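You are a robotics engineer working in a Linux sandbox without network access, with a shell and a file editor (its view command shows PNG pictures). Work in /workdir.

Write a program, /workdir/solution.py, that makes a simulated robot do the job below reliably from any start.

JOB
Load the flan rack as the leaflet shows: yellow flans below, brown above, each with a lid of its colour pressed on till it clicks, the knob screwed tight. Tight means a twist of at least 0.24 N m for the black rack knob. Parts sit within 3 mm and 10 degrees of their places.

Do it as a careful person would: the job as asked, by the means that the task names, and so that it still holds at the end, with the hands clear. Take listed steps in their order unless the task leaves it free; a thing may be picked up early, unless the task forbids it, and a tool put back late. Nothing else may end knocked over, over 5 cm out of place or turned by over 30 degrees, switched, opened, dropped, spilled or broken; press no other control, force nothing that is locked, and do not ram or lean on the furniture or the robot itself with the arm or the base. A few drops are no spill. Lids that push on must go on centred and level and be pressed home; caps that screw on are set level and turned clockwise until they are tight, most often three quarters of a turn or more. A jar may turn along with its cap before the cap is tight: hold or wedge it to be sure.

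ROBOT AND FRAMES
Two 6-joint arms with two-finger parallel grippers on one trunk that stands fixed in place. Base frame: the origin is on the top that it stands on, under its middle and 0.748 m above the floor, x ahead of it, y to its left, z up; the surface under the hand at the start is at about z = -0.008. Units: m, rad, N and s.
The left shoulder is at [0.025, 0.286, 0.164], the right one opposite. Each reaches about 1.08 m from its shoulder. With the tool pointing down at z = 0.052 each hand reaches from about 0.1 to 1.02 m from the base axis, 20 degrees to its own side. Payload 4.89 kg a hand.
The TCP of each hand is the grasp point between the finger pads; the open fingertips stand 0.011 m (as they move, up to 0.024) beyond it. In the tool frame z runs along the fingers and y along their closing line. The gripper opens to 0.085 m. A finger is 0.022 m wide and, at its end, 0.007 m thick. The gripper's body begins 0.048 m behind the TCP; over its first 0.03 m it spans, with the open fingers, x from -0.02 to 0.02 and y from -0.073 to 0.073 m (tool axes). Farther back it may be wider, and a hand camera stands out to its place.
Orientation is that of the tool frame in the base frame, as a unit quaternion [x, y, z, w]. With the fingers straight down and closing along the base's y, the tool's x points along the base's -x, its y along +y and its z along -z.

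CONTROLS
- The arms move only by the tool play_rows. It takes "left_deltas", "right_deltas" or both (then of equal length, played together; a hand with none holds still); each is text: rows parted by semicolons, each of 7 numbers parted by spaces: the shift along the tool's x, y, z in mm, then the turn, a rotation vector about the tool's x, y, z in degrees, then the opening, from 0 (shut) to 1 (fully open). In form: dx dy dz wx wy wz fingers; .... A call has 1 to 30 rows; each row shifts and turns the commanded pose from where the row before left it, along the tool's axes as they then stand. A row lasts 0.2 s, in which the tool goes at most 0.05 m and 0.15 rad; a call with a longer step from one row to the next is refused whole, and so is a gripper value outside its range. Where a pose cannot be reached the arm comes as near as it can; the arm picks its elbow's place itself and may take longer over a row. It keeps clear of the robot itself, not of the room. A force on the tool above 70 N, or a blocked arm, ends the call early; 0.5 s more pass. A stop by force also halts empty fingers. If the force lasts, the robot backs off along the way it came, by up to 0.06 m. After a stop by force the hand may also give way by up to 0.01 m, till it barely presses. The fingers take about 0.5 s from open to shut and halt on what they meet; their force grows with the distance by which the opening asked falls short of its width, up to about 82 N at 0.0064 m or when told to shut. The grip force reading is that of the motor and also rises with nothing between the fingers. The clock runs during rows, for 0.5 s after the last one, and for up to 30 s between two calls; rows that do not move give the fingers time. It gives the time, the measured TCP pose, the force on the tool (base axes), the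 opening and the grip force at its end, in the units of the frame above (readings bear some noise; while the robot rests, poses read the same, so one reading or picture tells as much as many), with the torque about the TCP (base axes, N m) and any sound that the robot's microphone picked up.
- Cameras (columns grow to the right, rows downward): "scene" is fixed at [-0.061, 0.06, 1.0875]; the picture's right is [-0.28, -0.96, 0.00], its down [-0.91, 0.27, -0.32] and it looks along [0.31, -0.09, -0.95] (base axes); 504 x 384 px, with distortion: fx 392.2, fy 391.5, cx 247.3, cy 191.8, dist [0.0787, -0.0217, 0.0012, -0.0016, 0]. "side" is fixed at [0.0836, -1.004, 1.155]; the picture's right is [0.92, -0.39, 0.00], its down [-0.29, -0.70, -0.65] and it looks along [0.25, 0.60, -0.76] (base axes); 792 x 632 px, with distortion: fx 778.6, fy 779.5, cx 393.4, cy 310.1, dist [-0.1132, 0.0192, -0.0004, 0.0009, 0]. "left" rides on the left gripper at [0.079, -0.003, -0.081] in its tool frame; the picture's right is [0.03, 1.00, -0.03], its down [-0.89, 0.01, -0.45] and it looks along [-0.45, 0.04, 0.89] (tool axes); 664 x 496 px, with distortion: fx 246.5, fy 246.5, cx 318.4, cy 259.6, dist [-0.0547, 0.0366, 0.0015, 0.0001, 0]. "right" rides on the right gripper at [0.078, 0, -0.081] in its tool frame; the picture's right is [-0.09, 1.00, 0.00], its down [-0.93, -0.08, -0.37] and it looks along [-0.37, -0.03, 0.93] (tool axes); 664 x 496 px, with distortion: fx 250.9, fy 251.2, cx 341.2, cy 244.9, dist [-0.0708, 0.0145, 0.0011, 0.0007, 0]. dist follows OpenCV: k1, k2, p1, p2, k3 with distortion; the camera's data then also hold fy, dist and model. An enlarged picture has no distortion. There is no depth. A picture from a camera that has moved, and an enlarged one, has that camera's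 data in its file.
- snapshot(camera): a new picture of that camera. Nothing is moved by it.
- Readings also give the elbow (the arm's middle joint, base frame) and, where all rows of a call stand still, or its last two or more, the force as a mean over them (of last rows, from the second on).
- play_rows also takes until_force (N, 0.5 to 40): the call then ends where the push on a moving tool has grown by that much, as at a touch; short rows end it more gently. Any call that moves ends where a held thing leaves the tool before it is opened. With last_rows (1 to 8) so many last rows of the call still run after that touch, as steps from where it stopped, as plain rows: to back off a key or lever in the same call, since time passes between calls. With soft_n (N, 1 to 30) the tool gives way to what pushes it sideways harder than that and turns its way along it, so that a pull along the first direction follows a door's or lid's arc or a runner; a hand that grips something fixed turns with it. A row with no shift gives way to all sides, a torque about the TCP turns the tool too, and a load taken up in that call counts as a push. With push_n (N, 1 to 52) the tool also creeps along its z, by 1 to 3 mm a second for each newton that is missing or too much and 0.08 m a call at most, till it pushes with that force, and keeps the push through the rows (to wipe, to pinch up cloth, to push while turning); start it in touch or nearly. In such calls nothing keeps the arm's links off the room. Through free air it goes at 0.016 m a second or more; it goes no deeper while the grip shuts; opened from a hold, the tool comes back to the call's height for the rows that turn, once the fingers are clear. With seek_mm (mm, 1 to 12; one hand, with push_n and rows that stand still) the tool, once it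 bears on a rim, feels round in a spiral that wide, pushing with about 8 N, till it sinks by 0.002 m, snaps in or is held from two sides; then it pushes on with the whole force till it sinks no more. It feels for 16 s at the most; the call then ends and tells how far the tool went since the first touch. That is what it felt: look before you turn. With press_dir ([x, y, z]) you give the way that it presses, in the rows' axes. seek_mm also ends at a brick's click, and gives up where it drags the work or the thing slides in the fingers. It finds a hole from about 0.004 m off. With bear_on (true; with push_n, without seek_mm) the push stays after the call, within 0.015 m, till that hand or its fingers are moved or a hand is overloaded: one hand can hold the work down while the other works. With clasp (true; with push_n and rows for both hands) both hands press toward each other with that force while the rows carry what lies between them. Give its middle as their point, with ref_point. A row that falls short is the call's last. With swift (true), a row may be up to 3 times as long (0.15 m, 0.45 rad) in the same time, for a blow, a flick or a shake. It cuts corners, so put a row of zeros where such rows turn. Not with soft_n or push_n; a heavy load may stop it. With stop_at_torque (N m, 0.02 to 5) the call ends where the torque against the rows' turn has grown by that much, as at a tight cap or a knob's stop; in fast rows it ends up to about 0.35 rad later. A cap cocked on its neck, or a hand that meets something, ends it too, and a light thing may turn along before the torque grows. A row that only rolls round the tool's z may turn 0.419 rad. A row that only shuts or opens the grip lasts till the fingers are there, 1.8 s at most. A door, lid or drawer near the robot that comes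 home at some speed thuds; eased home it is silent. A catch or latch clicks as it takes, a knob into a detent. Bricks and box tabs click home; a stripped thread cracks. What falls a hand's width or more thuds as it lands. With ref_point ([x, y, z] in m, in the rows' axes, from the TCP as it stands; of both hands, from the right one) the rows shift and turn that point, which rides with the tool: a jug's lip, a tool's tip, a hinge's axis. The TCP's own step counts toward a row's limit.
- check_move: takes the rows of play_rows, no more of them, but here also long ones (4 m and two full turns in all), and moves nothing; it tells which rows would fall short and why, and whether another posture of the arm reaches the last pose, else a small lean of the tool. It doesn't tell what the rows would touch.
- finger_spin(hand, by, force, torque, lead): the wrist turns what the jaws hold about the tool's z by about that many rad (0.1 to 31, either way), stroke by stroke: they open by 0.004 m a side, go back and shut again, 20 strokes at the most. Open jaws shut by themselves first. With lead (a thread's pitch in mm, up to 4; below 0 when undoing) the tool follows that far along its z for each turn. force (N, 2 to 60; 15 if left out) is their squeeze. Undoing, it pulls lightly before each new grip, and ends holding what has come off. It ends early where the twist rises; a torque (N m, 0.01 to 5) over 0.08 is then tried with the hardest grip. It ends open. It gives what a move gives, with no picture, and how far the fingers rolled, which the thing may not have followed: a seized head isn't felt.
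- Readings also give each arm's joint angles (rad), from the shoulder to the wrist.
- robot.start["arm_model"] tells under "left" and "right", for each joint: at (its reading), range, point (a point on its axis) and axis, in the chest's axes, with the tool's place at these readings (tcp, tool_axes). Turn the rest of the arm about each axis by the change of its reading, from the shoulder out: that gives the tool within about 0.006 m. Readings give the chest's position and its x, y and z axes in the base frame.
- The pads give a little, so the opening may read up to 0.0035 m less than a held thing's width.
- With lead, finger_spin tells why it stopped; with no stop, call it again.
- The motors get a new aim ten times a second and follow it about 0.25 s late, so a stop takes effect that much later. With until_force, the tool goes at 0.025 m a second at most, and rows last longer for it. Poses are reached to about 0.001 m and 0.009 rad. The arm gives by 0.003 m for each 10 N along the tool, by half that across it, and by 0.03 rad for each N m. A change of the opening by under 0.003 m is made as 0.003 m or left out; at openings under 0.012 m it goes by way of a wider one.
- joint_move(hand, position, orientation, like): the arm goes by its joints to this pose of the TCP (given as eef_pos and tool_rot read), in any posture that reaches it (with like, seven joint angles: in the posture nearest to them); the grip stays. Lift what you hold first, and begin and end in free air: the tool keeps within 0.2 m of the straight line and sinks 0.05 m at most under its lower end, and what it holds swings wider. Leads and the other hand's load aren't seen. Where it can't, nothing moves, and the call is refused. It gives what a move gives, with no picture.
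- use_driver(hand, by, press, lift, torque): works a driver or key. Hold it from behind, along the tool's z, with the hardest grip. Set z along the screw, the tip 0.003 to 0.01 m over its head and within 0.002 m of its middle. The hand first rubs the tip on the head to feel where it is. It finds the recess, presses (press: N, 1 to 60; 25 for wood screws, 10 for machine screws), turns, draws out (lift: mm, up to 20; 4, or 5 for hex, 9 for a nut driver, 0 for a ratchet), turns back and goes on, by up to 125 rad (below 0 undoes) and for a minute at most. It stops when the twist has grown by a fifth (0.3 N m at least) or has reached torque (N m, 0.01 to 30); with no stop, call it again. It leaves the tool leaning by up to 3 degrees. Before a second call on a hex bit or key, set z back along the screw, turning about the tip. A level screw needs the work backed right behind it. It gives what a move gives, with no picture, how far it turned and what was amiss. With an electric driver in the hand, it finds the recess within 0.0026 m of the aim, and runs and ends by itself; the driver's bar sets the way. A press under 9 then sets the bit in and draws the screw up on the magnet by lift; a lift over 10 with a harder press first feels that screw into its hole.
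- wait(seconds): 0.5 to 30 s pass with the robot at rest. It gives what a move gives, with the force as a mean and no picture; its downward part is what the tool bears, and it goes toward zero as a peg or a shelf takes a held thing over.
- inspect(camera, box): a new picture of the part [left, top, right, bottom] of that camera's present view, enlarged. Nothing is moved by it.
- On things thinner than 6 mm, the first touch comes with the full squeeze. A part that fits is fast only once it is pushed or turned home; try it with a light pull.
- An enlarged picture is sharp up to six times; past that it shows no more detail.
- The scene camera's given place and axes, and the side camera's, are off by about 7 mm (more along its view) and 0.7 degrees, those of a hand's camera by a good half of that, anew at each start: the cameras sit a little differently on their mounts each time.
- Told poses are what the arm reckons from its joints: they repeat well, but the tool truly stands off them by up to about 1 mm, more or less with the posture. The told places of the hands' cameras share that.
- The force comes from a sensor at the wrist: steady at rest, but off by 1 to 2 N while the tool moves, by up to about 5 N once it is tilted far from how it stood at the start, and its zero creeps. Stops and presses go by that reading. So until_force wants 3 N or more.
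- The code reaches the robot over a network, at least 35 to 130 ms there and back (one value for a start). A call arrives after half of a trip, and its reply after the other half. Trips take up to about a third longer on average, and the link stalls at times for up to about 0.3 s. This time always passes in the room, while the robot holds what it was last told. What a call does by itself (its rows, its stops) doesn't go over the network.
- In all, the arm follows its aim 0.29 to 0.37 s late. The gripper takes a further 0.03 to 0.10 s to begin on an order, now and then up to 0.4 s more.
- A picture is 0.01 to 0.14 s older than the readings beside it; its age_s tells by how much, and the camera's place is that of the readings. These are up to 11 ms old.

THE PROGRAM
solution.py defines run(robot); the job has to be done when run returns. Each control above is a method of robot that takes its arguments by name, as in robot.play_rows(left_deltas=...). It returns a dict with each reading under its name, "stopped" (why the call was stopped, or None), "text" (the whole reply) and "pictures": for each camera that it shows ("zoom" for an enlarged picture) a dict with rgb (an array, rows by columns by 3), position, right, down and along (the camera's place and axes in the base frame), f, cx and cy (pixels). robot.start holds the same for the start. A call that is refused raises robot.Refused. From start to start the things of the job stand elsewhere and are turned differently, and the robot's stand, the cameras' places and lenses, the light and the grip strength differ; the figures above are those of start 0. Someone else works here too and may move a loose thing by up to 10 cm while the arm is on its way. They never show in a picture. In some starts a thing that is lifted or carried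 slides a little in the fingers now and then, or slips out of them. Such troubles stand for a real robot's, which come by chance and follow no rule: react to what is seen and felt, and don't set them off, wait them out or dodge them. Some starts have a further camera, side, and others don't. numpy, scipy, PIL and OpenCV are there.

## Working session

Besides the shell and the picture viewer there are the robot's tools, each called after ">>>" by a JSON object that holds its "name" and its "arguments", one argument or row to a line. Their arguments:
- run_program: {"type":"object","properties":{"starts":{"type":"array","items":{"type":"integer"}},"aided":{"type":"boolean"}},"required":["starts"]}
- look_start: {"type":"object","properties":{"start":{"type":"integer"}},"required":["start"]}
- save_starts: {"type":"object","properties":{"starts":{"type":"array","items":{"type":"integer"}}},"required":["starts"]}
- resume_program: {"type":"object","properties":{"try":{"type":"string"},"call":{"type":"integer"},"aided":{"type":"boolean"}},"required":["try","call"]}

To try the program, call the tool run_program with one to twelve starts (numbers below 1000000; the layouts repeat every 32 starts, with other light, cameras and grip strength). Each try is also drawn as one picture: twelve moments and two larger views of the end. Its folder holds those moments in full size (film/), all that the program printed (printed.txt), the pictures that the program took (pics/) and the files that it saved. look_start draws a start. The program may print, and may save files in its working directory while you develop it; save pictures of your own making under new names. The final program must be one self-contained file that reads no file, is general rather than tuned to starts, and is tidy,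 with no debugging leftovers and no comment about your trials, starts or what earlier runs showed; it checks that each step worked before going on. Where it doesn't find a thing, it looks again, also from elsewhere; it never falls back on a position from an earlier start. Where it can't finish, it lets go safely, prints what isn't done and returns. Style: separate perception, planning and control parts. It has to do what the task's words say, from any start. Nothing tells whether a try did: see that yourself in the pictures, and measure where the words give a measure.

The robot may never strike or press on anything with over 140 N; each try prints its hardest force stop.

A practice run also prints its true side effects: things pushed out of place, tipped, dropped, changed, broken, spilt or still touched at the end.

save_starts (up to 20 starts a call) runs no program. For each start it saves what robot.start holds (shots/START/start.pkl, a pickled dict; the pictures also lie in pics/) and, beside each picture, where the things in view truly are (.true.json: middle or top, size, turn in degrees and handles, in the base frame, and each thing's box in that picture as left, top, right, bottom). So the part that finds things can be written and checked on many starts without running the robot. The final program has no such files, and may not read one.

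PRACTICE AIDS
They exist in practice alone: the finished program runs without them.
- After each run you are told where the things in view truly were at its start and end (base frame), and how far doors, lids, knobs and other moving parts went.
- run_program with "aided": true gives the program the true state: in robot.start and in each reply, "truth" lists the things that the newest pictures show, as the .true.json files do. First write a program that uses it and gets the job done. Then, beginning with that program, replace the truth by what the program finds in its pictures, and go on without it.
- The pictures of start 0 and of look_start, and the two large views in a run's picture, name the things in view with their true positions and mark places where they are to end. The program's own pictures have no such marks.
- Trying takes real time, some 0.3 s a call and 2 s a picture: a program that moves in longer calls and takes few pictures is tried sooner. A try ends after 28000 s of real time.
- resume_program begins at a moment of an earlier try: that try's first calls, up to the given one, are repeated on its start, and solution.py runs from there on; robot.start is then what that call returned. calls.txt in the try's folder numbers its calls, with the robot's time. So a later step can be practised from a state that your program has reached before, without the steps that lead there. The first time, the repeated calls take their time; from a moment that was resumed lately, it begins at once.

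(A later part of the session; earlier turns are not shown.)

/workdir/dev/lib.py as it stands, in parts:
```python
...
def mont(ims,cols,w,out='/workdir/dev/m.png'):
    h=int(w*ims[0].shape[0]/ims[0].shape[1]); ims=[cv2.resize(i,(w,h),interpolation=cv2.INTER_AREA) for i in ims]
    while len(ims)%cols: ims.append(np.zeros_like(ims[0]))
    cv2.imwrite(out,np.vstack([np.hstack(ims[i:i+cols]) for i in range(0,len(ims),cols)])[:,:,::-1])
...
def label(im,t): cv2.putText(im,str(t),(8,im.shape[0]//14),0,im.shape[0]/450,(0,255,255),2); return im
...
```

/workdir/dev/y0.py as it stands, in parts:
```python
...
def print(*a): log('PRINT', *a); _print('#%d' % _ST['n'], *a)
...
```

```bash
cd /workdir; sed -n 1,135p runs/020_start0/dev.txt | cut -c1-230
```

```text
#2 t4  left=13 (380.1 389.2 299.8 y-0.0 t0.1) F [-0.4  0.1 -0.8] T [ 0.   -0.06 -0.01] w85.1 g0   
#4 t6  right=8 (415.9 -300.0 322.8 y-0.0 t14.9) F [ 0.4 -0.9  0.8] T [ 0.13  0.   -0.05] w85.1 g0   
#5 pic 0 right f251
#7 t10  right=17 (399.8 -273.2 279.2 y90.0 t20.1) F [2.2 0.  0.7] T [ 0.06  0.32 -0.07] w85.1 g0   
#8 pic 1 right f251
#10 t15  right=16 (357.8 -183.1 268.4 y165.0 t9.8) F [ 0.4 -0.4 -0.4] T [0.05 0.07 0.04] w85.1 g0   
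#11 pic 2 right f251
#13 t21  right=26 (306.2 -98.9 245.7 y20.0 t10.1) F [-0.4 -0.4 -1. ] T [ 0.07 -0.09  0.01] w85.1 g0   
#14 pic 3 right f251
#16 t26  right=22 (348.4 -86.4 258.4 y-79.7 t20.0) F [-2.4 -1.  -0.7] T [ 0.15 -0.35 -0.15] w85.1 g0   
#17 pic 4 right f251
#19 t31  right=18 (379.3 -390.0 300.1 y0.0 t0.2) F [-0.1 -0.2 -0.2] T [ 0.03 -0.01  0.01] w85.1 g0   
#21 t34  left=8 (414.9 302.0 321.6 y0.1 t14.9) F [-1.2  0.4  0.5] T [-0.04 -0.18  0.02] w85.1 g0   
#22 pic 5 left f246
#24 t38  left=17 (402.1 273.3 277.5 y-89.9 t20.0) F [-0.1  0.1  0.3] T [-0.01 -0.01  0.  ] w85.1 g0   
#25 pic 6 left f246
#27 t42  left=16 (358.8 181.9 266.7 y-165.2 t10.1) F [0.  0.7 0. ] T [-0.1   0.01 -0.01] w85.1 g0   
#28 pic 7 left f246
#30 t49  left=26 (307.0 100.6 243.6 y-20.0 t9.8) F [ 0.3 -0.5  0.1] T [0.09 0.08 0.01] w85.1 g0   
#31 pic 8 left f246
#33 t54  left=22 (346.0 86.2 257.3 y80.0 t19.9) F [-0.5  0.2  0.1] T [-0.05 -0.07  0.01] w85.1 g0   
#34 pic 9 left f246
  STOCK table -8.4 scale 1.014 trays 2 wall (641.0 -38.3 -8.4 y6.4 l0.0)
      R foot (203.1 -91.9 -6.4 y0.0 l0.0) 0.66
      R post (203.1 -91.9 -6.4 y0.0 l0.0) 0.66
        guard (411.3 -40.5 -8.4 y38.6 l0.0) 0.69
        tier (451.2 253.7 -8.4 y4.4 l0.0) 0.67
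        tier (563.7 -414.8 -8.4 y38.1 l0.0) 0.70
        brown flan (185.2 175.2 -2.5 y0.0 l0.0) 0.90
        brown flan (185.8 73.5 -1.6 y0.0 l0.0) 0.89
        brown flan (295.2 265.7 -2.5 y-0.0 l0.0) 0.84
        yellow flan (280.9 120.9 -1.9 y-0.0 l0.0) 0.81
        yellow flan (280.2 23.7 -0.9 y0.0 l0.0) 0.74
        yellow flan (204.9 261.2 -2.4 y0.0 l0.0) 0.76
        yellow lid (371.7 -403.4 -2.4 y-0.0 l0.0) 0.58
        brown lid (319.0 -259.8 -2.4 y-0.0 l0.0) 0.68
        yellow lid (244.4 -239.9 -2.4 y-0.0 l0.0) 0.62
        yellow lid (289.2 -436.4 -2.4 y0.0 l0.0) 0.63
        brown lid (329.6 -338.4 -2.4 y-0.0 l0.0) 0.67
        brown lid (163.9 -299.4 -8.4 y0.0 l0.0) 0.67
        knob (377.3 -135.0 -8.3 y0.0 l0.0) 0.78
#36 t84  left=30 (204.3 -52.4 247.3 y-102.1 t20.0) F [-0.4  0.3  0.4] T [ 0.   -0.06  0.03] w85.1 g0   
#37 t86  left=3 (204.3 -52.4 247.3 y-102.1 t20.0) F [-0.6  0.1  0.4] T [ 0.02 -0.07  0.04] w85.1 g0   
#38 pic 10 left f656
#40 t89  left=12 (236.4 -69.1 247.6 y-156.1 t20.2) F [-1.1  0.9  1.6] T [-0.11 -0.21  0.09] w85.1 g0   
#41 pic 11 left f653
#43 t92  left=12 (241.1 -105.1 248.3 y150.3 t19.9) F [-0.7  0.5  0.8] T [-0.1  -0.11  0.03] w85.1 g0   
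#44 pic 12 left f658
  POST (203.2 -91.4 -6.3 y76.1 l0.0) 1.016 0.67
    grasp tier left (445.2 247.7 41.3 y-135.6 t40.0) op 43 cl 20.0 cost 7.0
    grasp tier right (559.7 -407.4 41.4 y118.1 t40.0) op 43 cl 11.1 cost 7.1
== PICK tier left (451.2 253.7 -8.4 y4.4 l0.0) cpu 25
    grasp tier left (445.2 247.7 41.3 y-135.6 t40.0) op 43 cl 20.0 cost 7.0
#46 t100  left=22 (415.2 218.4 91.2 y-135.8 t39.9) F [ 0.1 -0.6 -0.6] T [0.08 0.01 0.04] w43.3 g0   
#47 pic 13 left f246
#48 pic 14 left f616
    locate tier (451.3 254.1 -5.9 y4.4 l0.0) moved [0.03 0.42 2.53] dyaw -0.0 score 0.70
    grasp tier left (445.2 248.2 43.9 y-135.6 t40.0) op 43 cl 20.0 cost 6.3
#49 t104  left=2 (415.5 219.5 93.1 y-135.8 t39.9) F [ 0.2 -0.5 -1.1] T [0.12 0.   0.04] w43.3 g0   
#50 t108  left=14 until_force=5 (445.2 247.9 43.3 y-135.8 t39.9) F [ 0.5 -0.1 -0.6] T [0.02 0.06 0.04] w43.3 g0   
#51 pic 15 left f448
    locate tier (451.4 254.2 -5.7 y4.4 l0.0) moved [0.16 0.13 0.12] dyaw -0.0 score 0.57
#52 t111  left=1 (445.1 248.0 43.3 y-135.3 t39.9) F [ 0.3 -0.2 -0.3] T [0.02 0.   0.05] w23.9 g64   
#53 t112  left=3 (445.1 248.0 58.1 y-135.3 t39.9) F [ 0.6 -0.8 -1.4] T [0.09 0.09 0.06] w23.9 g63   
#55 t119  left=29 (232.0 -49.9 249.4 y56.4 t39.9) F [-1.6  0.9  0.1] T [-0.02 -0.24  0.16] w23.9 g64   
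#56 pic 16 left f448
    locate tier (226.6 -57.2 200.4 y-163.6 l0.0) moved [-0.32 -0.04  0.06] dyaw 0.3 score 0.66
    rack (203.5 -91.6 -6.3 y76.1 l0.0) 0.83
    place (208.9 -84.4 54.3 y56.1 t39.9) op 43 cl 8.5 seat (203.5 -91.6 5.4 y-163.9 l0.0) held [-24.47   0.19  43.39]
#57 t123  left=4 (208.8 -84.2 199.4 y56.0 t39.8) F [-1.2 -0.3 -0.7] T [ 0.06 -0.14  0.07] w23.9 g63   
#58 t130  left=30 until_force=10 soft_n=2.0 (208.5 -83.3 55.7 y55.9 t40.0) F [-1.4  0.6  1.2] T [-0.05 -0.23  0.13] w23.9 g63   
#59 t131  left=2 until_force=10 soft_n=2.0 (208.8 -83.5 55.5 y55.8 t40.1) F [-0.6  0.5  1.1] T [ 0.01 -0.11  0.11] w23.9 g63 STOP<row 2 (left hand): touch ~>  
    lowered to 1.2
#60 t132  left=1 (208.6 -83.3 55.4 y55.7 t40.2) F [-0.5  0.6  0.4] T [-0.04 -0.08  0.07] w44.1 g0   
#61 t134  left=4 (208.5 -83.4 105.4 y55.8 t40.1) F [-0.5  0.4  0.6] T [-0.02 -0.1   0.04] w44.1 g0   
#62 pic 17 left f574
    locate tier (203.3 -91.4 7.2 y-164.3 l0.5) moved [-0.15 -0.29  0.61] dyaw -0.0 score 0.63
    grasp yellow flan left (280.9 120.9 48.1 y60.0 t0.0) op 65 cl 20.0 cost 2.2
    grasp yellow flan right (280.2 23.7 49.0 y0.0 t0.0) op 65 cl 20.0 cost 1.7
    grasp yellow flan left (280.2 23.7 49.0 y60.0 t0.0) op 65 cl 20.0 cost 2.2
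    grasp yellow flan left (207.0 260.9 49.8 y-10.0 t15.0) op 65 cl 11.0 cost 4.3
== PICK yellow flan left (204.9 261.2 -2.4 y0.0 l0.0) cpu 37
    grasp yellow flan left (207.0 260.9 49.8 y-10.0 t15.0) op 65 cl 11.0 cost 4.3
#64 t143  left=17 (222.7 257.3 112.5 y-9.7 t15.1) F [-0.4  0.  -0.2] T [ 0.   -0.05  0.02] w65.0 g0   
#65 pic 18 left f246
#66 pic 19 left f1097
    locate yellow flan (204.9 260.2 1.0 y0.0 l1.7) moved [ 0.   -1.02  3.38] dyaw 0.0 score 0.83
    grasp yellow flan left (206.4 260.7 53.2 y-30.0 t13.9) op 65 cl 13.5 cost 3.9
#68 t146  left=8 (220.2 254.3 116.1 y-29.7 t14.0) F [ 0.   0.1 -0.1] T [-0.03  0.02  0.03] w65.0 g0   
#69 pic 20 left f246
#70 pic 21 left f1097
    locate yellow flan (205.0 260.3 1.0 y-0.1 l1.7) moved [0.09 0.11 0.02] dyaw -0.1 score 0.74
    grasp yellow flan left (206.5 260.8 53.2 y-30.1 t13.9) op 65 cl 13.6 cost 3.5
#71 t148  left=2 (220.2 254.3 116.1 y-30.3 t13.9) F [-0.1  0.4 -0.5] T [-0.06  0.    0.03] w65.0 g0   
#72 t152  left=14 until_force=5 (205.8 260.4 53.0 y-30.3 t13.9) F [-0.6  0.9 -0.4] T [-0.14 -0.06  0.04] w65.0 g0   
#73 pic 22 left f822
    locate yellow flan (205.0 260.7 0.6 y-0.0 l1.7) moved [-0.02  0.33 -0.5 ] dyaw 0.0 score 0.68
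#74 t154  left=1 (205.7 260.5 53.3 y-30.2 t13.9) F [ 0.   0.2 -0.3] T [-0.04  0.03  0.03] w50.9 g23   
#75 t155  left=3 (205.4 260.7 68.0 y-30.3 t13.9) F [-0.3 -0.1 -1. ] T [ 0.02 -0.04 -0.01] w50.9 g24   
#77 t157  left=22 (215.3 242.6 129.3 y-30.7 t14.0) F [-0.2  0.3  0. ] T [-0.06  0.01  0.02] w47.5 g0 STOP<row 5 (left hand): the held thing left the tool; the commanded pose is now the measured one>  
PRINT Setback: the yellow flan slipped out of the fingers
#79 t161  left=12 (379.9 390.2 299.8 y-0.0 t0.3) F [-0.5  0.   0. ] T [-0.01 -0.08 -0.01] w47.5 g0   
#81 t163  right=8 (415.0 -299.4 323.2 y-0.1 t15.1) F [ 0.3 -1.4  0.7] T [ 0.18  0.   -0.07] w85.1 g0   
#82 pic 23 right f251
#84 t168  right=17 (399.7 -273.2 278.5 y90.1 t20.1) F [ 2.  -0.1  0.9] T [ 0.06  0.3  -0.06] w85.1 g0   
#85 pic 24 right f251
#87 t172  right=16 (357.7 -183.7 268.0 y165.0 t10.3) F [ 0.1 -0.4  0. ] T [0.06 0.04 0.03] w85.1 g0   
#88 pic 25 right f251
#90 t178  right=26 (306.5 -97.7 246.0 y19.7 t10.0) F [-0.6 -0.3 -0.8] T [ 0.05 -0.1   0.01] w85.1 g0   
#91 pic 26 right f251
#93 t184  right=22 (347.7 -86.8 259.5 y-80.0 t20.3) F [-2.5 -0.3 -0.7] T [ 0.07 -0.34 -0.15] w85.1 g0   
#94 pic 27 right f251
#96 t188  right=18 (380.2 -390.0 299.6 y-0.2 t0.3) F [ 0.4 -0.7 -0.5] T [0.1  0.08 0.  ] w85.1 g0   
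#98 t191  left=8 (415.4 302.1 320.8 y-0.0 t14.9) F [ 0.  -0.4  0.7] T [ 0.05 -0.01  0.01] w85.1 g0   
#99 pic 28 left f246
#101 t196  left=17 (402.2 272.7 277.3 y-89.9 t20.0) F [0.3 0.4 0.2] T [-0.08  0.07  0.03] w85.1 g0   
#102 pic 29 left f246
#104 t200  left=16 (358.8 181.9 266.6 y-165.0 t9.9) F [-0.4 -0.1 -0.2] T [ 0.01 -0.03  0.  ] w85.1 g0   
#105 pic 30 left f246
#107 t206  left=26 (307.4 100.7 244.7 y-20.3 t9.9) F [-0.2  0.5  0.1] T [-0.05  0.   -0.01] w85.1 g0   
#108 pic 31 left f246
#110 t212  left=22 (346.2 86.3 257.4 y79.8 t19.8) F [-0.8  0.1  0.3] T [-0.02 -0.1   0.03] w85.1 g0   
#111 pic 32 left f246
    rack (203.8 -91.8 -6.7 y76.0 l0.0) 0.64
  STOCK table -8.4 scale 1.016 trays 2 wall (641.0 -38.3 -8.4 y6.4 l0.0)
      R foot (203.8 -91.8 -6.7 y76.0 l0.0) 0.67
      R post (203.8 -91.8 -6.7 y76.0 l0.0) 0.67
      R tier (203.6 -91.6 6.8 y-164.4 l0.5) 0.67
        guard (411.2 -40.6 -8.4 y38.5 l0.0) 0.70
        tier (563.4 -414.9 -8.4 y37.8 l0.0) 0.68
        brown flan (185.1 175.0 -2.6 y-0.0 l0.0) 0.90
        brown flan (185.7 73.4 -1.8 y0.0 l0.0) 0.88
        brown flan (295.0 265.7 -2.8 y0.0 l0.0) 0.84
        yellow flan (280.8 120.9 -2.1 y-0.0 l0.0) 0.81
        yellow flan (280.2 23.6 -1.1 y-0.0 l0.0) 0.76
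```

```bash
cd /workdir; sed -n 136,145p runs/020_start0/dev.txt | cut -c1-200; grep -n "PICK\|PRINT\|lowered" runs/020_start0/dev.txt | head -45 | cut -c1-150; n=$(grep -n "PICK knob" runs/020_start0/dev.txt | head -1| cut -d: -f1); sed -n "$n,+30p" runs/020_start0/dev.txt | cut -c1-230
```

```text
        yellow flan (206.8 261.0 -2.4 y-0.0 l0.0) 0.79
        yellow lid (371.5 -403.2 -2.4 y-0.0 l0.0) 0.58
        brown lid (319.0 -259.9 -2.4 y-0.0 l0.0) 0.67
        yellow lid (244.3 -240.0 -2.4 y-0.0 l0.0) 0.62
        yellow lid (289.1 -436.6 -2.4 y-0.0 l0.0) 0.62
        brown lid (329.6 -338.5 -2.4 y0.0 l0.0) 0.65
        brown lid (164.0 -299.5 -8.4 y-0.0 l0.0) 0.66
        knob (377.3 -135.1 -8.3 y-0.0 l0.0) 0.78
    grasp yellow flan left (280.8 120.9 47.9 y80.0 t0.0) op 65 cl 20.0 cost 2.2
    grasp yellow flan right (280.2 23.6 48.9 y-0.0 t0.0) op 65 cl 20.0 cost 1.7
52:== PICK tier left (451.2 253.7 -8.4 y4.4 l0.0) cpu 25
73:    lowered to 1.2
82:== PICK yellow flan left (204.9 261.2 -2.4 y0.0 l0.0) cpu 37
101:PRINT Setback: the yellow flan slipped out of the fingers
148:== PICK yellow flan left (206.8 261.0 -2.4 y-0.0 l0.0) cpu 62
168:    lowered to -0.4
176:== PICK yellow flan right (280.2 23.6 -1.1 y-0.0 l0.0) cpu 66
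197:    lowered to -1.5
203:== PICK yellow flan left (280.8 120.9 -2.1 y-0.0 l0.0) cpu 68
225:    lowered to -1.2
233:== PICK yellow lid right (289.1 -436.6 -2.4 y-0.0 l0.0) cpu 72
255:    lowered to -1.3
265:== PICK yellow lid right (244.3 -240.0 -2.4 y-0.0 l0.0) cpu 77
286:    lowered to -1.2
295:== PICK yellow lid right (371.5 -403.2 -2.4 y-0.0 l0.0) cpu 81
317:    lowered to -2.0
327:== PICK tier right (563.4 -414.9 -8.4 y37.8 l0.0) cpu 83
347:    lowered to 0.1
356:== PICK brown flan left (185.7 73.4 -1.8 y0.0 l0.0) cpu 93
377:    lowered to 0.5
384:== PICK brown flan left (185.1 175.0 -2.6 y-0.0 l0.0) cpu 96
404:    lowered to 0.7
410:== PICK brown flan left (295.0 265.7 -2.8 y0.0 l0.0) cpu 98
430:    lowered to 0.2
438:== PICK brown lid right (164.0 -299.5 -8.4 y-0.0 l0.0) cpu 102
465:    lowered to -0.0
476:== PICK brown lid right (329.6 -338.5 -2.4 y0.0 l0.0) cpu 109
497:    lowered to -1.1
507:== PICK brown lid right (319.0 -259.9 -2.4 y-0.0 l0.0) cpu 112
528:    lowered to -0.5
539:== PICK guard right (411.2 -40.6 -8.4 y38.5 l0.0) cpu 115
559:    lowered to -0.6
565:== PICK knob right (377.3 -135.1 -8.3 y-0.0 l0.0) cpu 118
585:    lowered to -0.4
592:PRINT Setback: the knob does not sit in its seat
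633:PRINT Setback: no knob is in sight and in reach
675:PRINT Setback: no knob is in sight and in reach
717:PRINT Setback: no knob is in sight and in reach
759:PRINT Setback: no knob is in sight and in reach
801:PRINT Setback: no knob is in sight and in reach
845:== PICK knob right (419.1 -567.5 -15.3 y-0.4 l11.6) cpu 164
852:PRINT Setback: the knob is not where it was
895:== PICK knob right (377.0 -556.9 -8.4 y-0.0 l0.0) cpu 171
900:PRINT Setback: the knob is not where it was
941:PRINT Setback: no knob is in sight and in reach
== PICK knob right (377.3 -135.1 -8.3 y-0.0 l0.0) cpu 118
    grasp knob right (377.3 -135.1 28.1 y-50.0 t0.0) op 50 cl 6.1 cost 1.4
#395 t712  right=10 (377.4 -135.2 93.5 y-49.9 t0.1) F [ 0.3 -0.4 -0.3] T [0.04 0.06 0.01] w50.5 g0   
#396 pic 105 right f251
#397 pic 106 right f1332
    locate knob (377.1 -134.6 -8.2 y0.0 l0.0) moved [-0.15  0.49  0.15] dyaw 0.0 score 0.83
    grasp knob right (377.1 -134.6 28.3 y-50.0 t0.0) op 50 cl 6.7 cost 1.0
#398 t714  right=2 (377.3 -135.2 93.5 y-49.9 t0.1) F [ 0.2 -0.2 -0.2] T [0.02 0.05 0.01] w50.5 g0   
#399 t718  right=15 until_force=5 (377.5 -134.6 29.1 y-49.9 t0.1) F [ 0.6 -0.3  0.3] T [0.03 0.1  0.01] w50.5 g0   
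#400 pic 107 right f967
    locate knob (377.1 -134.4 -8.2 y0.0 l0.0) moved [-0.03  0.2  -0.03] dyaw 0.0 score 0.73
#401 t720  right=1 (377.5 -134.6 29.4 y-49.9 t0.1) F [ 0.5 -0.5  2.9] T [0.03 0.18 0.  ] w35.0 g46   
#402 t721  right=3 (377.2 -134.6 44.0 y-49.9 t0.0) F [ 0.6 -0.3 -0.4] T [0.05 0.1  0.  ] w35.0 g47   
#404 t725  right=15 (201.7 -91.1 253.3 y-49.9 t0.1) F [ 0.5 -0.2 -0.9] T [ 0.03  0.08 -0.01] w35.0 g47   
#405 pic 108 right f525
    locate knob (201.5 -90.7 216.0 y0.0 l0.0) moved [0.22 0.18 0.31] dyaw 0.0 score 0.81
    rack (201.6 -90.6 -6.7 y75.7 l0.0) 0.61
    place (201.8 -91.0 179.0 y-49.9 t0.1) op 50 cl 20.0 seat (201.6 -90.6 141.7 y0.0 l0.0) held [ 0.47  0.05 37.31]
#406 t727  right=4 (201.4 -91.0 188.2 y-49.9 t0.1) F [0.4 0.2 0.1] T [-0.02  0.07  0.02] w35.0 g46   
#407 t729  right=9 until_force=4 soft_n=1 (202.5 -91.4 178.6 y-49.9 t0.1) F [ 1.1 -0.6 -0.8] T [0.08 0.   0.  ] w35.0 g46 STOP<row 8 (right hand): touch ~>  
    lowered to -0.4
#408 t732  right=8 push_n=4 soft_n=2 (202.5 -91.9 174.8 y-114.0 t0.1) F [ 0.1 -0.6  3.3] T [0.02 0.09 0.03] w35.0 g47   
#409 t733  right=6 until_force=3 (202.5 -91.9 174.8 y-113.9 t0.1) F [ 0.3 -0.1 -0.2] T [-0.01  0.1  -0.02] w35.0 g47 STOP<row 5 (right hand): touch ~>  
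#410 t734  right=1 (202.5 -91.9 174.8 y-113.9 t0.1) F [ 0.2 -0.2  0.1] T [0.04 0.05 0.  ] w50.5 g0   
#411 t736  right=3 (202.2 -92.1 225.4 y-113.9 t0.1) F [ 0.7 -0.1 -1. ] T [ 0.03  0.11 -0.01] w50.5 g0   
#412 pic 109 right f1268
    locate knob (202.6 -91.3 137.7 y-64.0 l0.1) moved [-0.19  0.22  0.18] dyaw 0.0 score 0.80
PRINT Setback: the knob does not sit in its seat
#414 t742  right=22 (416.1 -299.7 322.7 y-0.2 t15.2) F [ 0.9 -0.3  0.2] T [ 0.04  0.13 -0.03] w85.1 g0   
#415 pic 110 right f251
#417 t746  right=17 (399.1 -272.3 278.6 y90.1 t20.0) F [2.5 0.  1.2] T [ 0.07  0.37 -0.08] w85.1 g0   
```

```bash
cd /workdir; f=runs/020_start6/dev.txt; sed -n 1,6p $f | cut -c1-260;  n=$(grep -n "jaws did not" $f | head -1| cut -d: -f1); sed -n "$((n-16)),$((n))p" $f | cut -c1-230;  n=$(grep -n "PICK knob" $f | head -1| cut -d: -f1); sed -n "$n,+26p" $f | cut -c1-230
```

```text
#2 t3  left=12 (380.0 389.8 299.9 y0.1 t0.1) F [-0.3 -0.2  0.3] T [ 0.02 -0.03  0.  ] w85.1 g0  head pan, tilt: [-0.012, 1.063] {'head pan, tilt': [-0.012, 1.063]}
#4 t5  right=11 (491.7 -216.0 308.6 y-0.0 t7.1) F [-0.1 -0.1 -0.4] T [ 0.05  0.01 -0.01] w85.1 g0 STOP<row 7 (right hand): the arm was blocked; the commanded pose is now the measured one> the right wrist leant on something, up to 38 N | head pan, tilt: [-0.012
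PRINT Setback: the right arm was held up on its way
#6 t8  right=8 (417.5 -297.3 325.4 y-0.1 t14.9) F [-0.1  0.8 -0.6] T [-0.08  0.04  0.03] w85.1 g0  the right wrist leant on something, up to 4 N | head pan, tilt: [-0.012, 1.063] | stops so far: 1 {'the right wrist leant on something, up to 4 N': '', 'head pan
#7 pic 0 right f209
#9 t12  right=17 (397.1 -271.5 281.6 y90.2 t20.0) F [ 0.3  0.2 -0.7] T [-0.04  0.04 -0.02] w85.1 g0  head pan, tilt: [-0.012, 1.063] | stops so far: 1 {'head pan, tilt': [-0.012, 1.063], 'stops so far': 1}
    grasp tier left (574.5 242.3 44.1 y1.1 t0.0) op 43 cl 20.0 cost 2.2
== PICK tier left (574.5 242.3 -4.2 y91.1 l0.0) cpu 57
#195 t352  right=17 (379.6 -389.6 301.0 y0.1 t0.3) F [ 1.   0.2 -0.3] T [-0.01  0.14 -0.01] w0.0 g74  head pan, tilt: [-0.012, 1.063] | stops so far: 1 {'head pan, tilt': [-0.012, 1.063], 'stops so far': 1}
    grasp tier left (574.5 242.3 44.1 y1.1 t0.0) op 43 cl 20.0 cost 2.2
#197 t356  left=13 (574.3 242.2 109.9 y1.1 t0.4) F [0.6 0.  0.6] T [-0.02  0.09  0.02] w43.6 g0  head pan, tilt: [-0.012, 1.063] | stops so far: 1 {'head pan, tilt': [-0.012, 1.063], 'stops so far': 1}
#198 pic 50 left f244
#199 pic 51 left f615
    locate tier (574.7 242.6 -2.9 y90.9 l0.0) moved [0.16 0.32 1.36] dyaw -0.2 score 0.68
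    grasp tier left (574.7 242.6 45.5 y0.9 t0.0) op 43 cl 20.0 cost 2.1
#200 t360  left=2 (574.3 242.4 111.0 y1.1 t0.4) F [ 0.8 -0.3  0.6] T [0.03 0.11 0.01] w43.6 g0  head pan, tilt: [-0.012, 1.063] | stops so far: 1 {'head pan, tilt': [-0.012, 1.063], 'stops so far': 1}
#201 t364  left=15 until_force=5 (574.6 242.2 45.2 y1.1 t0.3) F [ 0.6 -0.1  0.6] T [0.02 0.09 0.03] w43.6 g0  head pan, tilt: [-0.012, 1.063] | stops so far: 1 {'head pan, tilt': [-0.012, 1.063], 'stops so far': 1}
#202 pic 52 left f484
    locate tier (574.6 242.6 -2.7 y90.9 l0.0) moved [-0.07 -0.01  0.19] dyaw 0.0 score 0.42
#203 t367  left=1 (574.6 242.3 45.2 y1.1 t0.3) F [ 0.5 -0.3  0.8] T [0.04 0.07 0.02] w17.5 g0  head pan, tilt: [-0.012, 1.063] | stops so far: 1 {'head pan, tilt': [-0.012, 1.063], 'stops so far': 1}
#204 t368  left=1 (574.6 242.3 45.2 y1.1 t0.3) F [ 0.7 -0.1  0.6] T [0.02 0.11 0.02] w43.6 g0  head pan, tilt: [-0.012, 1.063] | stops so far: 1 {'head pan, tilt': [-0.012, 1.063], 'stops so far': 1}
#205 t370  left=4 (574.6 242.3 110.7 y1.1 t0.3) F [0.6 0.2 0.5] T [-0.02  0.09  0.  ] w43.6 g0  head pan, tilt: [-0.012, 1.063] | stops so far: 1 {'head pan, tilt': [-0.012, 1.063], 'stops so far': 1}
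PRINT Setback: the jaws did not close on the tier alone
== PICK knob left (364.0 -56.9 -4.3 y-0.0 l0.0) cpu 128
#400 t725  right=17 (380.1 -390.1 300.1 y0.2 t0.2) F [ 1.   0.7 -1.3] T [-0.09  0.13  0.02] w42.9 g0  head pan, tilt: [-0.012, 1.063] | stops so far: 1 {'head pan, tilt': [-0.012, 1.063], 'stops so far': 1}
    grasp knob left (364.0 -56.9 32.2 y180.0 t0.0) op 50 cl 4.4 cost 2.8
#402 t732  left=28 (363.5 -56.9 97.4 y-179.9 t0.1) F [ 1.  -0.3  0.9] T [0.04 0.15 0.02] w50.2 g0  head pan, tilt: [-0.012, 1.063] | stops so far: 1 {'head pan, tilt': [-0.012, 1.063], 'stops so far': 1}
#403 pic 103 left f244
#404 pic 104 left f1352
    locate knob (363.8 -56.7 -4.1 y0.0 l0.0) moved [-0.17  0.19  0.11] dyaw 0.0 score 0.78
    grasp knob left (363.8 -56.7 32.3 y180.0 t0.0) op 50 cl 4.2 cost 1.8
#405 t734  left=2 (363.5 -56.9 97.5 y-179.9 t0.1) F [ 0.7 -0.3  0.4] T [0.05 0.11 0.  ] w50.2 g0  head pan, tilt: [-0.012, 1.063] | stops so far: 1 {'head pan, tilt': [-0.012, 1.063], 'stops so far': 1}
#406 t738  left=15 until_force=5 (363.7 -56.6 33.4 y-179.9 t0.1) F [ 0.8 -0.4  0.3] T [0.04 0.11 0.01] w50.2 g0  head pan, tilt: [-0.012, 1.063] | stops so far: 1 {'head pan, tilt': [-0.012, 1.063], 'stops so far': 1}
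#407 pic 105 left f1038
    locate knob (364.0 -56.7 -4.0 y0.0 l0.0) moved [ 0.2  -0.01  0.19] dyaw 0.0 score 0.79
#408 t739  left=1 (363.7 -56.6 33.6 y-179.9 t0.1) F [ 0.5 -0.6  1. ] T [0.07 0.07 0.01] w34.0 g45  head pan, tilt: [-0.012, 1.063] | stops so far: 1 {'head pan, tilt': [-0.012, 1.063], 'stops so far': 1}
#409 t740  left=3 (363.5 -56.8 48.0 y-179.9 t0.1) F [ 1.  -0.5  0.1] T [ 0.06  0.15 -0.01] w34.0 g45  head pan, tilt: [-0.012, 1.063] | stops so far: 1 {'head pan, tilt': [-0.012, 1.063], 'stops so far': 1}
#411 t744  left=13 (261.4 11.0 255.4 y-160.0 t0.3) F [ 0.6 -0.6 -0.1] T [ 0.1   0.09 -0.02] w34.0 g44  head pan, tilt: [-0.012, 1.063] | stops so far: 1 {'head pan, tilt': [-0.012, 1.063], 'stops so far': 1}
#412 pic 106 left f554
    locate knob (262.0 11.6 217.9 y19.9 l0.2) moved [0.37 0.51 0.01] dyaw -0.0 score 0.85
    rack (261.5 10.6 -3.8 y-14.3 l0.0) 0.69
    place (260.7 10.1 181.5 y-159.9 t0.1) op 50 cl 20.0 seat (261.5 10.6 143.9 y20.0 l0.0) held [ 0.93 -0.21 37.54]
#413 t746  left=4 (260.7 9.9 190.7 y-160.0 t0.2) F [ 0.9 -0.4  0.6] T [0.06 0.13 0.02] w34.0 g45  head pan, tilt: [-0.012, 1.063] | stops so far: 1 {'head pan, tilt': [-0.012, 1.063], 'stops so far': 1}
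#414 t748  left=9 until_force=4 soft_n=1 (260.0 10.3 179.1 y-160.1 t0.2) F [-0.1 -2.  -5.7] T [0.03 0.18 0.02] w34.0 g44 STOP<row 8 (left hand): touch ~> head pan, tilt: [-0.012, 1.063] | stops so far: 1 {'head pan, tilt': [-0.012
    lowered to -2.4
#415 t750  left=30 push_n=4 soft_n=2 (259.5 10.0 179.1 y137.3 t0.1) F [2.2 2.2 3.7] T [-0.11  0.33  0.03] w34.0 g44  head pan, tilt: [-0.012, 1.063] | stops so far: 1 {'head pan, tilt': [-0.012, 1.063], 'stops so far': 1}
#416 play_rows {'left_deltas': 4, 'push_n': 4, 'soft_n': 2} REFUSED row 1 steps farther than a row can; nothing moved
PRINT Setback: row 1 steps farther than a row can; nothing moved
PRINT Setback: the left arm finds no clear way
PRINT Setback: the left arm finds no clear way
```

View /workdir/runs/020_start6/film.png

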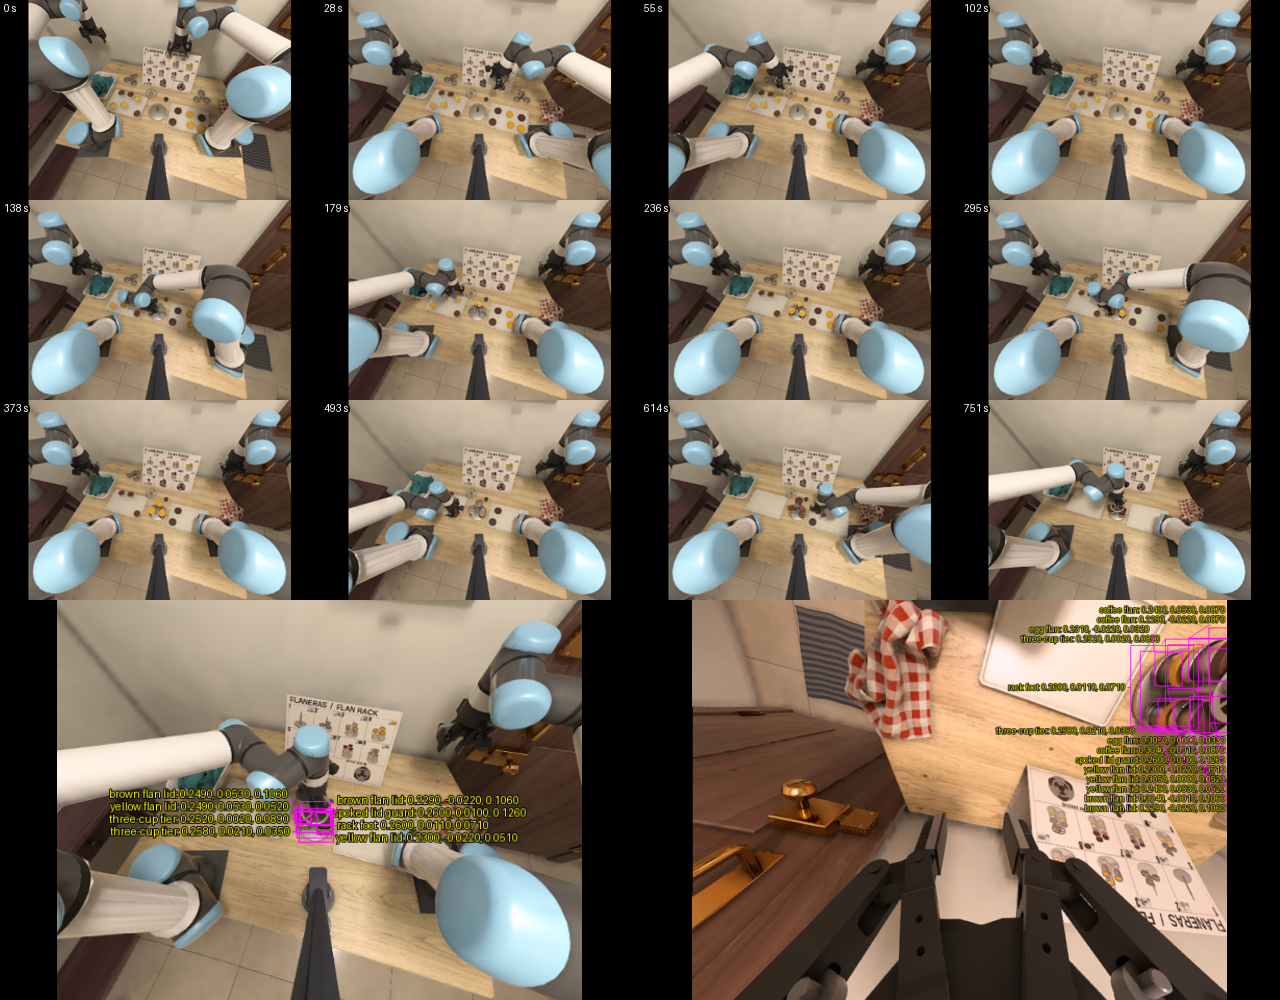

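```bash
cd /workdir; head -8 runs/020_start6/calls.txt | cut -c1-300; python - <<'E'
import pickle
for s in range(32):
    d=pickle.load(open(f'shots/{s}/start.pkl','rb'))
    print(s,[k for k in d if not k.startswith(('left','right'))and k not in('t','text','pictures','stopped','chest position','chest axes')],list(d['pictures']),d['right_eef_pos'],d['left_eef_pos'],d['right_joint angles'])
E
```

```text
1 0.1 s check_move
2 3.3 s play_rows
3 3.4 s check_move
4 5.3 s play_rows
5 5.4 s check_move
6 7.8 s play_rows
7 7.8 s snapshot
8 7.9 s check_move
0 ['arm_model'] ['scene', 'right', 'left', 'side'] [0.4978, -0.2577, 0.2913] [0.5387, 0.1576, 0.2656] [0.063, -0.096, 0.0, 1.805, 1.707, 1.571, 0.063]
1 ['arm_model'] ['scene', 'right', 'left', 'side'] [0.5945, -0.2377, 0.2482] [0.5327, 0.1776, 0.3435] [0.089, 0.161, 0.0, 1.651, 1.813, 1.571, 0.089]
2 ['arm_model'] ['scene', 'right', 'left', 'side'] [0.5442, -0.4662, 0.2731] [0.5579, 0.0574, 0.2822] [-0.375, -0.042, 0.0, 1.801, 1.759, 1.571, -0.375]
3 ['arm_model'] ['scene', 'right', 'left', 'side'] [0.6051, -0.3709, 0.2672] [0.5448, 0.1348, 0.3182] [-0.159, 0.108, 0.0, 1.663, 1.773, 1.571, -0.159]
4 ['head pan, tilt', 'arm_model'] ['scene', 'right', 'left', 'side'] [0.5566, -0.0712, 0.3397] [0.5738, 0.4066, 0.272] [0.389, 0.236, 0.0, 1.325, 1.562, 1.569, 0.387]
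5 ['arm_model'] ['scene', 'right', 'left', 'side'] [0.5385, -0.1581, 0.3548] [0.51, 0.2335, 0.2887] [0.253, 0.087, 0.0, 1.459, 1.546, 1.571, 0.253]
6 ['head pan, tilt', 'arm_model'] ['scene', 'right', 'left', 'side'] [0.5469, -0.126, 0.2953] [0.663, 0.4245, 0.3032] [0.305, 0.15, 0.0, 1.541, 1.691, 1.571, 0.305]
7 ['arm_model'] ['scene', 'right', 'left', 'side'] [0.653, -0.1947, 0.2702] [0.5145, 0.2227, 0.2449] [0.152, 0.316, 0.0, 1.398, 1.714, 1.573, 0.15]
8 ['arm_model'] ['scene', 'right', 'left', 'side'] [0.4942, -0.2664, 0.3529] [0.5931, 0.2274, 0.3331] [0.045, -0.12, 0.0, 1.669, 1.546, 1.571, 0.047]
9 ['arm_model'] ['scene', 'right', 'left', 'side'] [0.5441, -0.1388, 0.3415] [0.6412, 0.3796, 0.2829] [0.284, 0.12, 0.0, 1.456, 1.578, 1.571, 0.284]
10 ['arm_model'] ['scene', 'right', 'left', 'side'] [0.5493, -0.1156, 0.3009] [0.5026, 0.3622, 0.2592] [0.321, 0.166, 0.0, 1.508, 1.674, 1.569, 0.321]
11 ['arm_model'] ['scene', 'right', 'left', 'side'] [0.5404, -0.1524, 0.3201] [0.4986, 0.2568, 0.3345] [0.262, 0.098, 0.0, 1.536, 1.635, 1.571, 0.262]
12 ['arm_model'] ['scene', 'right', 'left', 'side'] [0.539, -0.1555, 0.3419] [0.5387, 0.4435, 0.3372] [0.257, 0.091, 0.0, 1.487, 1.578, 1.569, 0.257]
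13 ['arm_model'] ['scene', 'right', 'left', 'side'] [0.5535, -0.0904, 0.3109] [0.4949, 0.3536, 0.3237] [0.36, 0.206, 0.0, 1.435, 1.641, 1.569, 0.36]
14 ['arm_model'] ['scene', 'right', 'left', 'side'] [0.5016, -0.2505, 0.3466] [0.5215, 0.2058, 0.2903] [0.079, -0.089, 0.0, 1.656, 1.566, 1.571, 0.079]
15 ['arm_model'] ['scene', 'right', 'left', 'side'] [0.5574, -0.2271, 0.3264] [0.6168, 0.2737, 0.2574] [0.115, 0.059, 0.0, 1.562, 1.621, 1.571, 0.115]
16 ['arm_model'] ['scene', 'right', 'left', 'side'] [0.6606, -0.3322, 0.2813] [0.5434, 0.1391, 0.3492] [-0.077, 0.246, 0.0, 1.461, 1.705, 1.571, -0.077]
17 ['arm_model'] ['scene', 'right', 'left', 'side'] [0.5435, -0.1394, 0.2658] [0.5232, 0.3017, 0.304] [0.284, 0.138, 0.0, 1.63, 1.768, 1.571, 0.283]
18 ['arm_model'] ['scene', 'right', 'left', 'side'] [0.5548, -0.0846, 0.3277] [0.4696, 0.4392, 0.2661] [0.37, 0.216, 0.0, 1.379, 1.593, 1.569, 0.37]
19 ['arm_model'] ['scene', 'right', 'left', 'side'] [0.6613, -0.3818, 0.308] [0.5473, 0.1238, 0.325] [-0.161, 0.229, 0.0, 1.414, 1.642, 1.571, -0.161]
20 ['arm_model'] ['scene', 'right', 'left', 'side'] [0.4743, -0.0226, 0.2813] [0.5907, 0.4915, 0.3456] [0.529, 0.168, 0.0, 1.557, 1.724, 1.571, 0.529]
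21 ['arm_model'] ['scene', 'right', 'left', 'side'] [0.5127, -0.2271, 0.2721] [0.5218, 0.315, 0.2575] [0.126, -0.028, 0.0, 1.791, 1.763, 1.567, 0.126]
22 ['arm_model'] ['scene', 'right', 'left', 'side'] [0.572, -0.3556, 0.2456] [0.5351, 0.1707, 0.3406] [-0.138, 0.045, 0.0, 1.785, 1.831, 1.571, -0.136]
23 ['arm_model'] ['scene', 'right', 'left', 'side'] [0.5058, -0.2433, 0.2483] [0.518, 0.2143, 0.2743] [0.094, -0.045, 0.0, 1.869, 1.824, 1.571, 0.094]
24 ['arm_model'] ['scene', 'right', 'left', 'side'] [0.5266, -0.3507, 0.256] [0.5449, 0.1345, 0.2908] [-0.141, -0.068, 0.0, 1.871, 1.801, 1.571, -0.141]
25 ['arm_model'] ['scene', 'right', 'left', 'side'] [0.6534, -0.2821, 0.2721] [0.5391, 0.1543, 0.333] [0.007, 0.255, 0.0, 1.473, 1.728, 1.571, 0.007]
26 ['arm_model'] ['scene', 'right', 'left', 'side'] [0.6787, -0.2813, 0.2754] [0.6704, 0.3423, 0.2732] [0.007, 0.314, 0.0, 1.388, 1.702, 1.571, 0.009]
27 ['arm_model'] ['scene', 'right', 'left', 'side'] [0.5317, -0.1788, 0.3032] [0.6459, 0.2147, 0.2734] [0.216, 0.054, 0.0, 1.628, 1.682, 1.571, 0.216]
28 ['arm_model'] ['scene', 'right', 'left', 'side'] [0.5567, -0.2657, 0.2389] [0.6021, 0.2302, 0.2634] [0.04, 0.061, 0.0, 1.787, 1.847, 1.571, 0.042]
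29 ['arm_model'] ['scene', 'right', 'left', 'side'] [0.6371, -0.4469, 0.2631] [0.6066, 0.1139, 0.2654] [-0.281, 0.183, 0.0, 1.585, 1.77, 1.571, -0.286]
30 ['arm_model'] ['scene', 'right', 'left', 'side'] [0.5997, -0.2092, 0.3362] [0.56, 0.2113, 0.2651] [0.14, 0.169, 0.0, 1.414, 1.583, 1.571, 0.14]
31 ['head pan, tilt', 'arm_model'] ['scene', 'right', 'left', 'side'] [0.5754, -0.1578, 0.3278] [0.5803, 0.3973, 0.245] [0.237, 0.168, 0.0, 1.436, 1.604, 1.571, 0.237]
```

```bash
cd /workdir; ls runs/020_start6/film shots/6/pics; cd dev; python - <<'E'
from lib import *
ims=[cv2.imread(f'/workdir/shots/6/pics/000_{c}.png')[:,:,::-1] for c in ('scene','side','right','left')]
mont(ims,2,760)
E
```

```text
runs/020_start6/film:
00_0s.png
01_28s.png
02_55s.png
03_102s.png
04_138s.png
05_179s.png
06_236s.png
07_295s.png
08_373s.png
09_493s.png
10_614s.png
11_751s.png

shots/6/pics:
000_left.json
000_left.png
000_left.true.json
000_right.json
000_right.png
000_right.true.json
000_scene.json
000_scene.png
000_scene.true.json
000_side.json
000_side.png
000_side.true.json
```

View /workdir/dev/m.png

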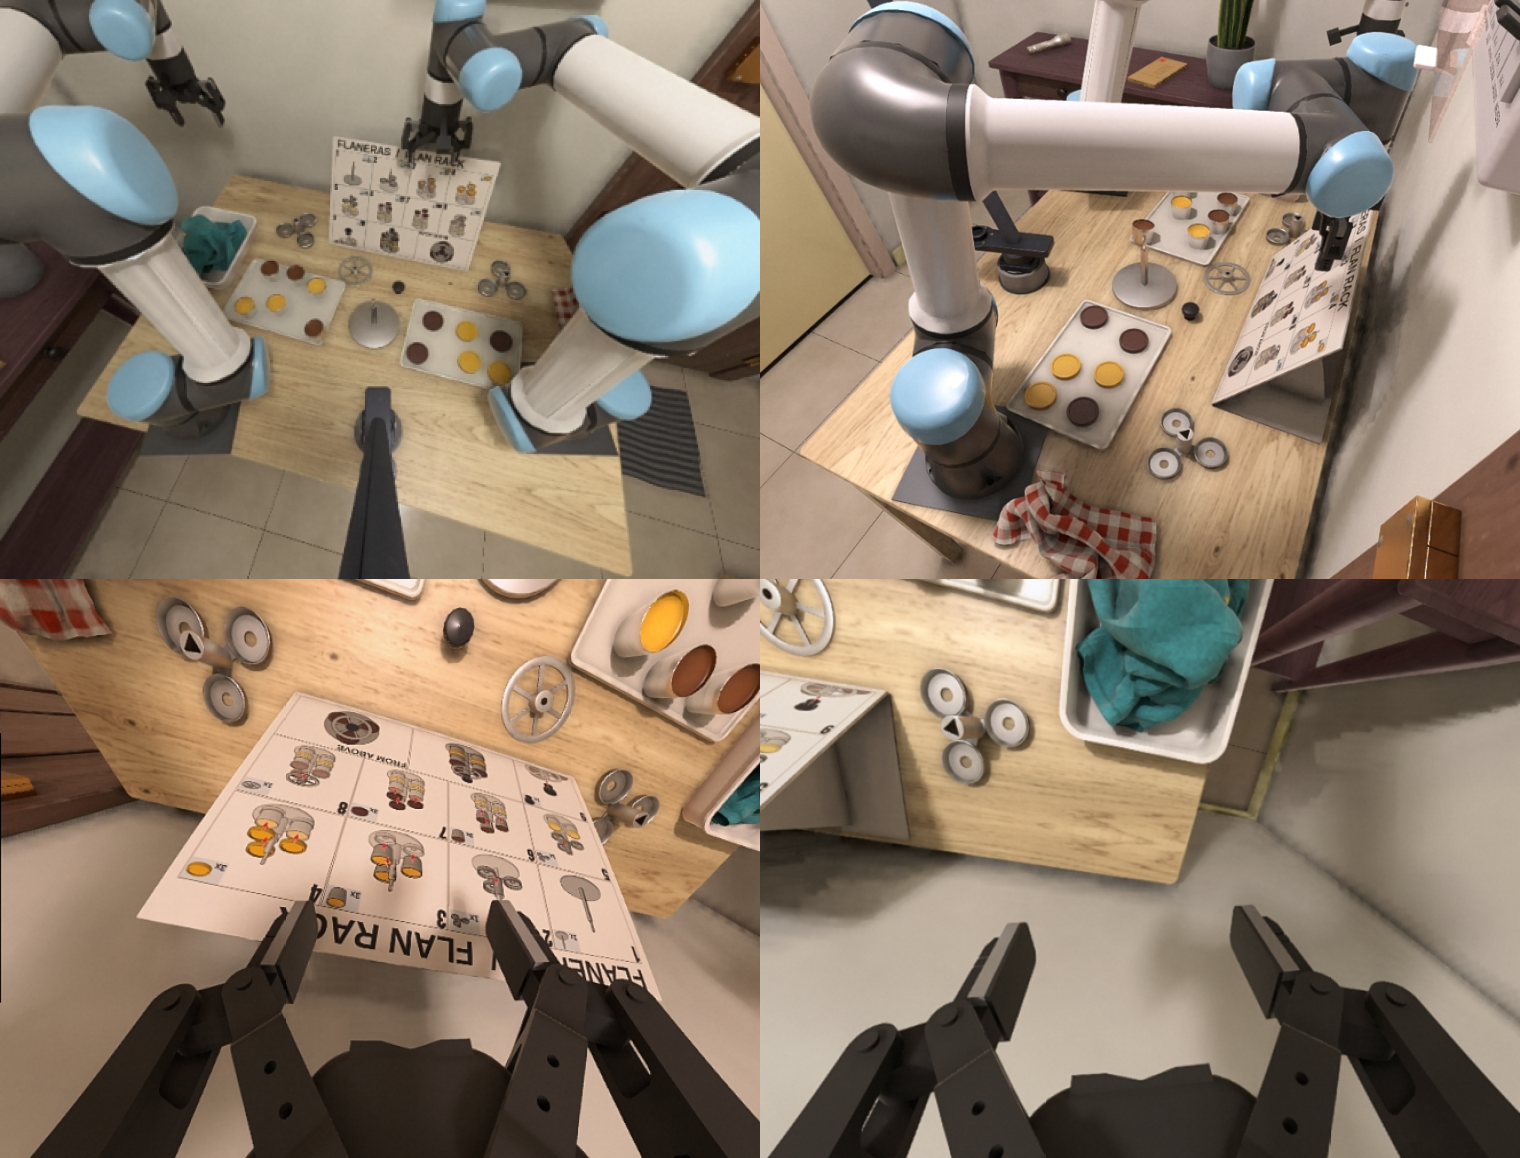

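```bash
cd /workdir; grep STOCK runs/020_start6/dev.txt | head -1; cd dev; python - <<'E'
from lib import *
ims=[label(cv2.imread(f'/workdir/shots/{s}/pics/000_side.png')[:,:,::-1].copy(),s) for s in range(0,32)]
mont(ims,6,330)
E
```

```text
  STOCK table -4.2 scale 1.001 trays 2 wall (628.9 -108.0 -4.2 y-14.5 l0.0)
```

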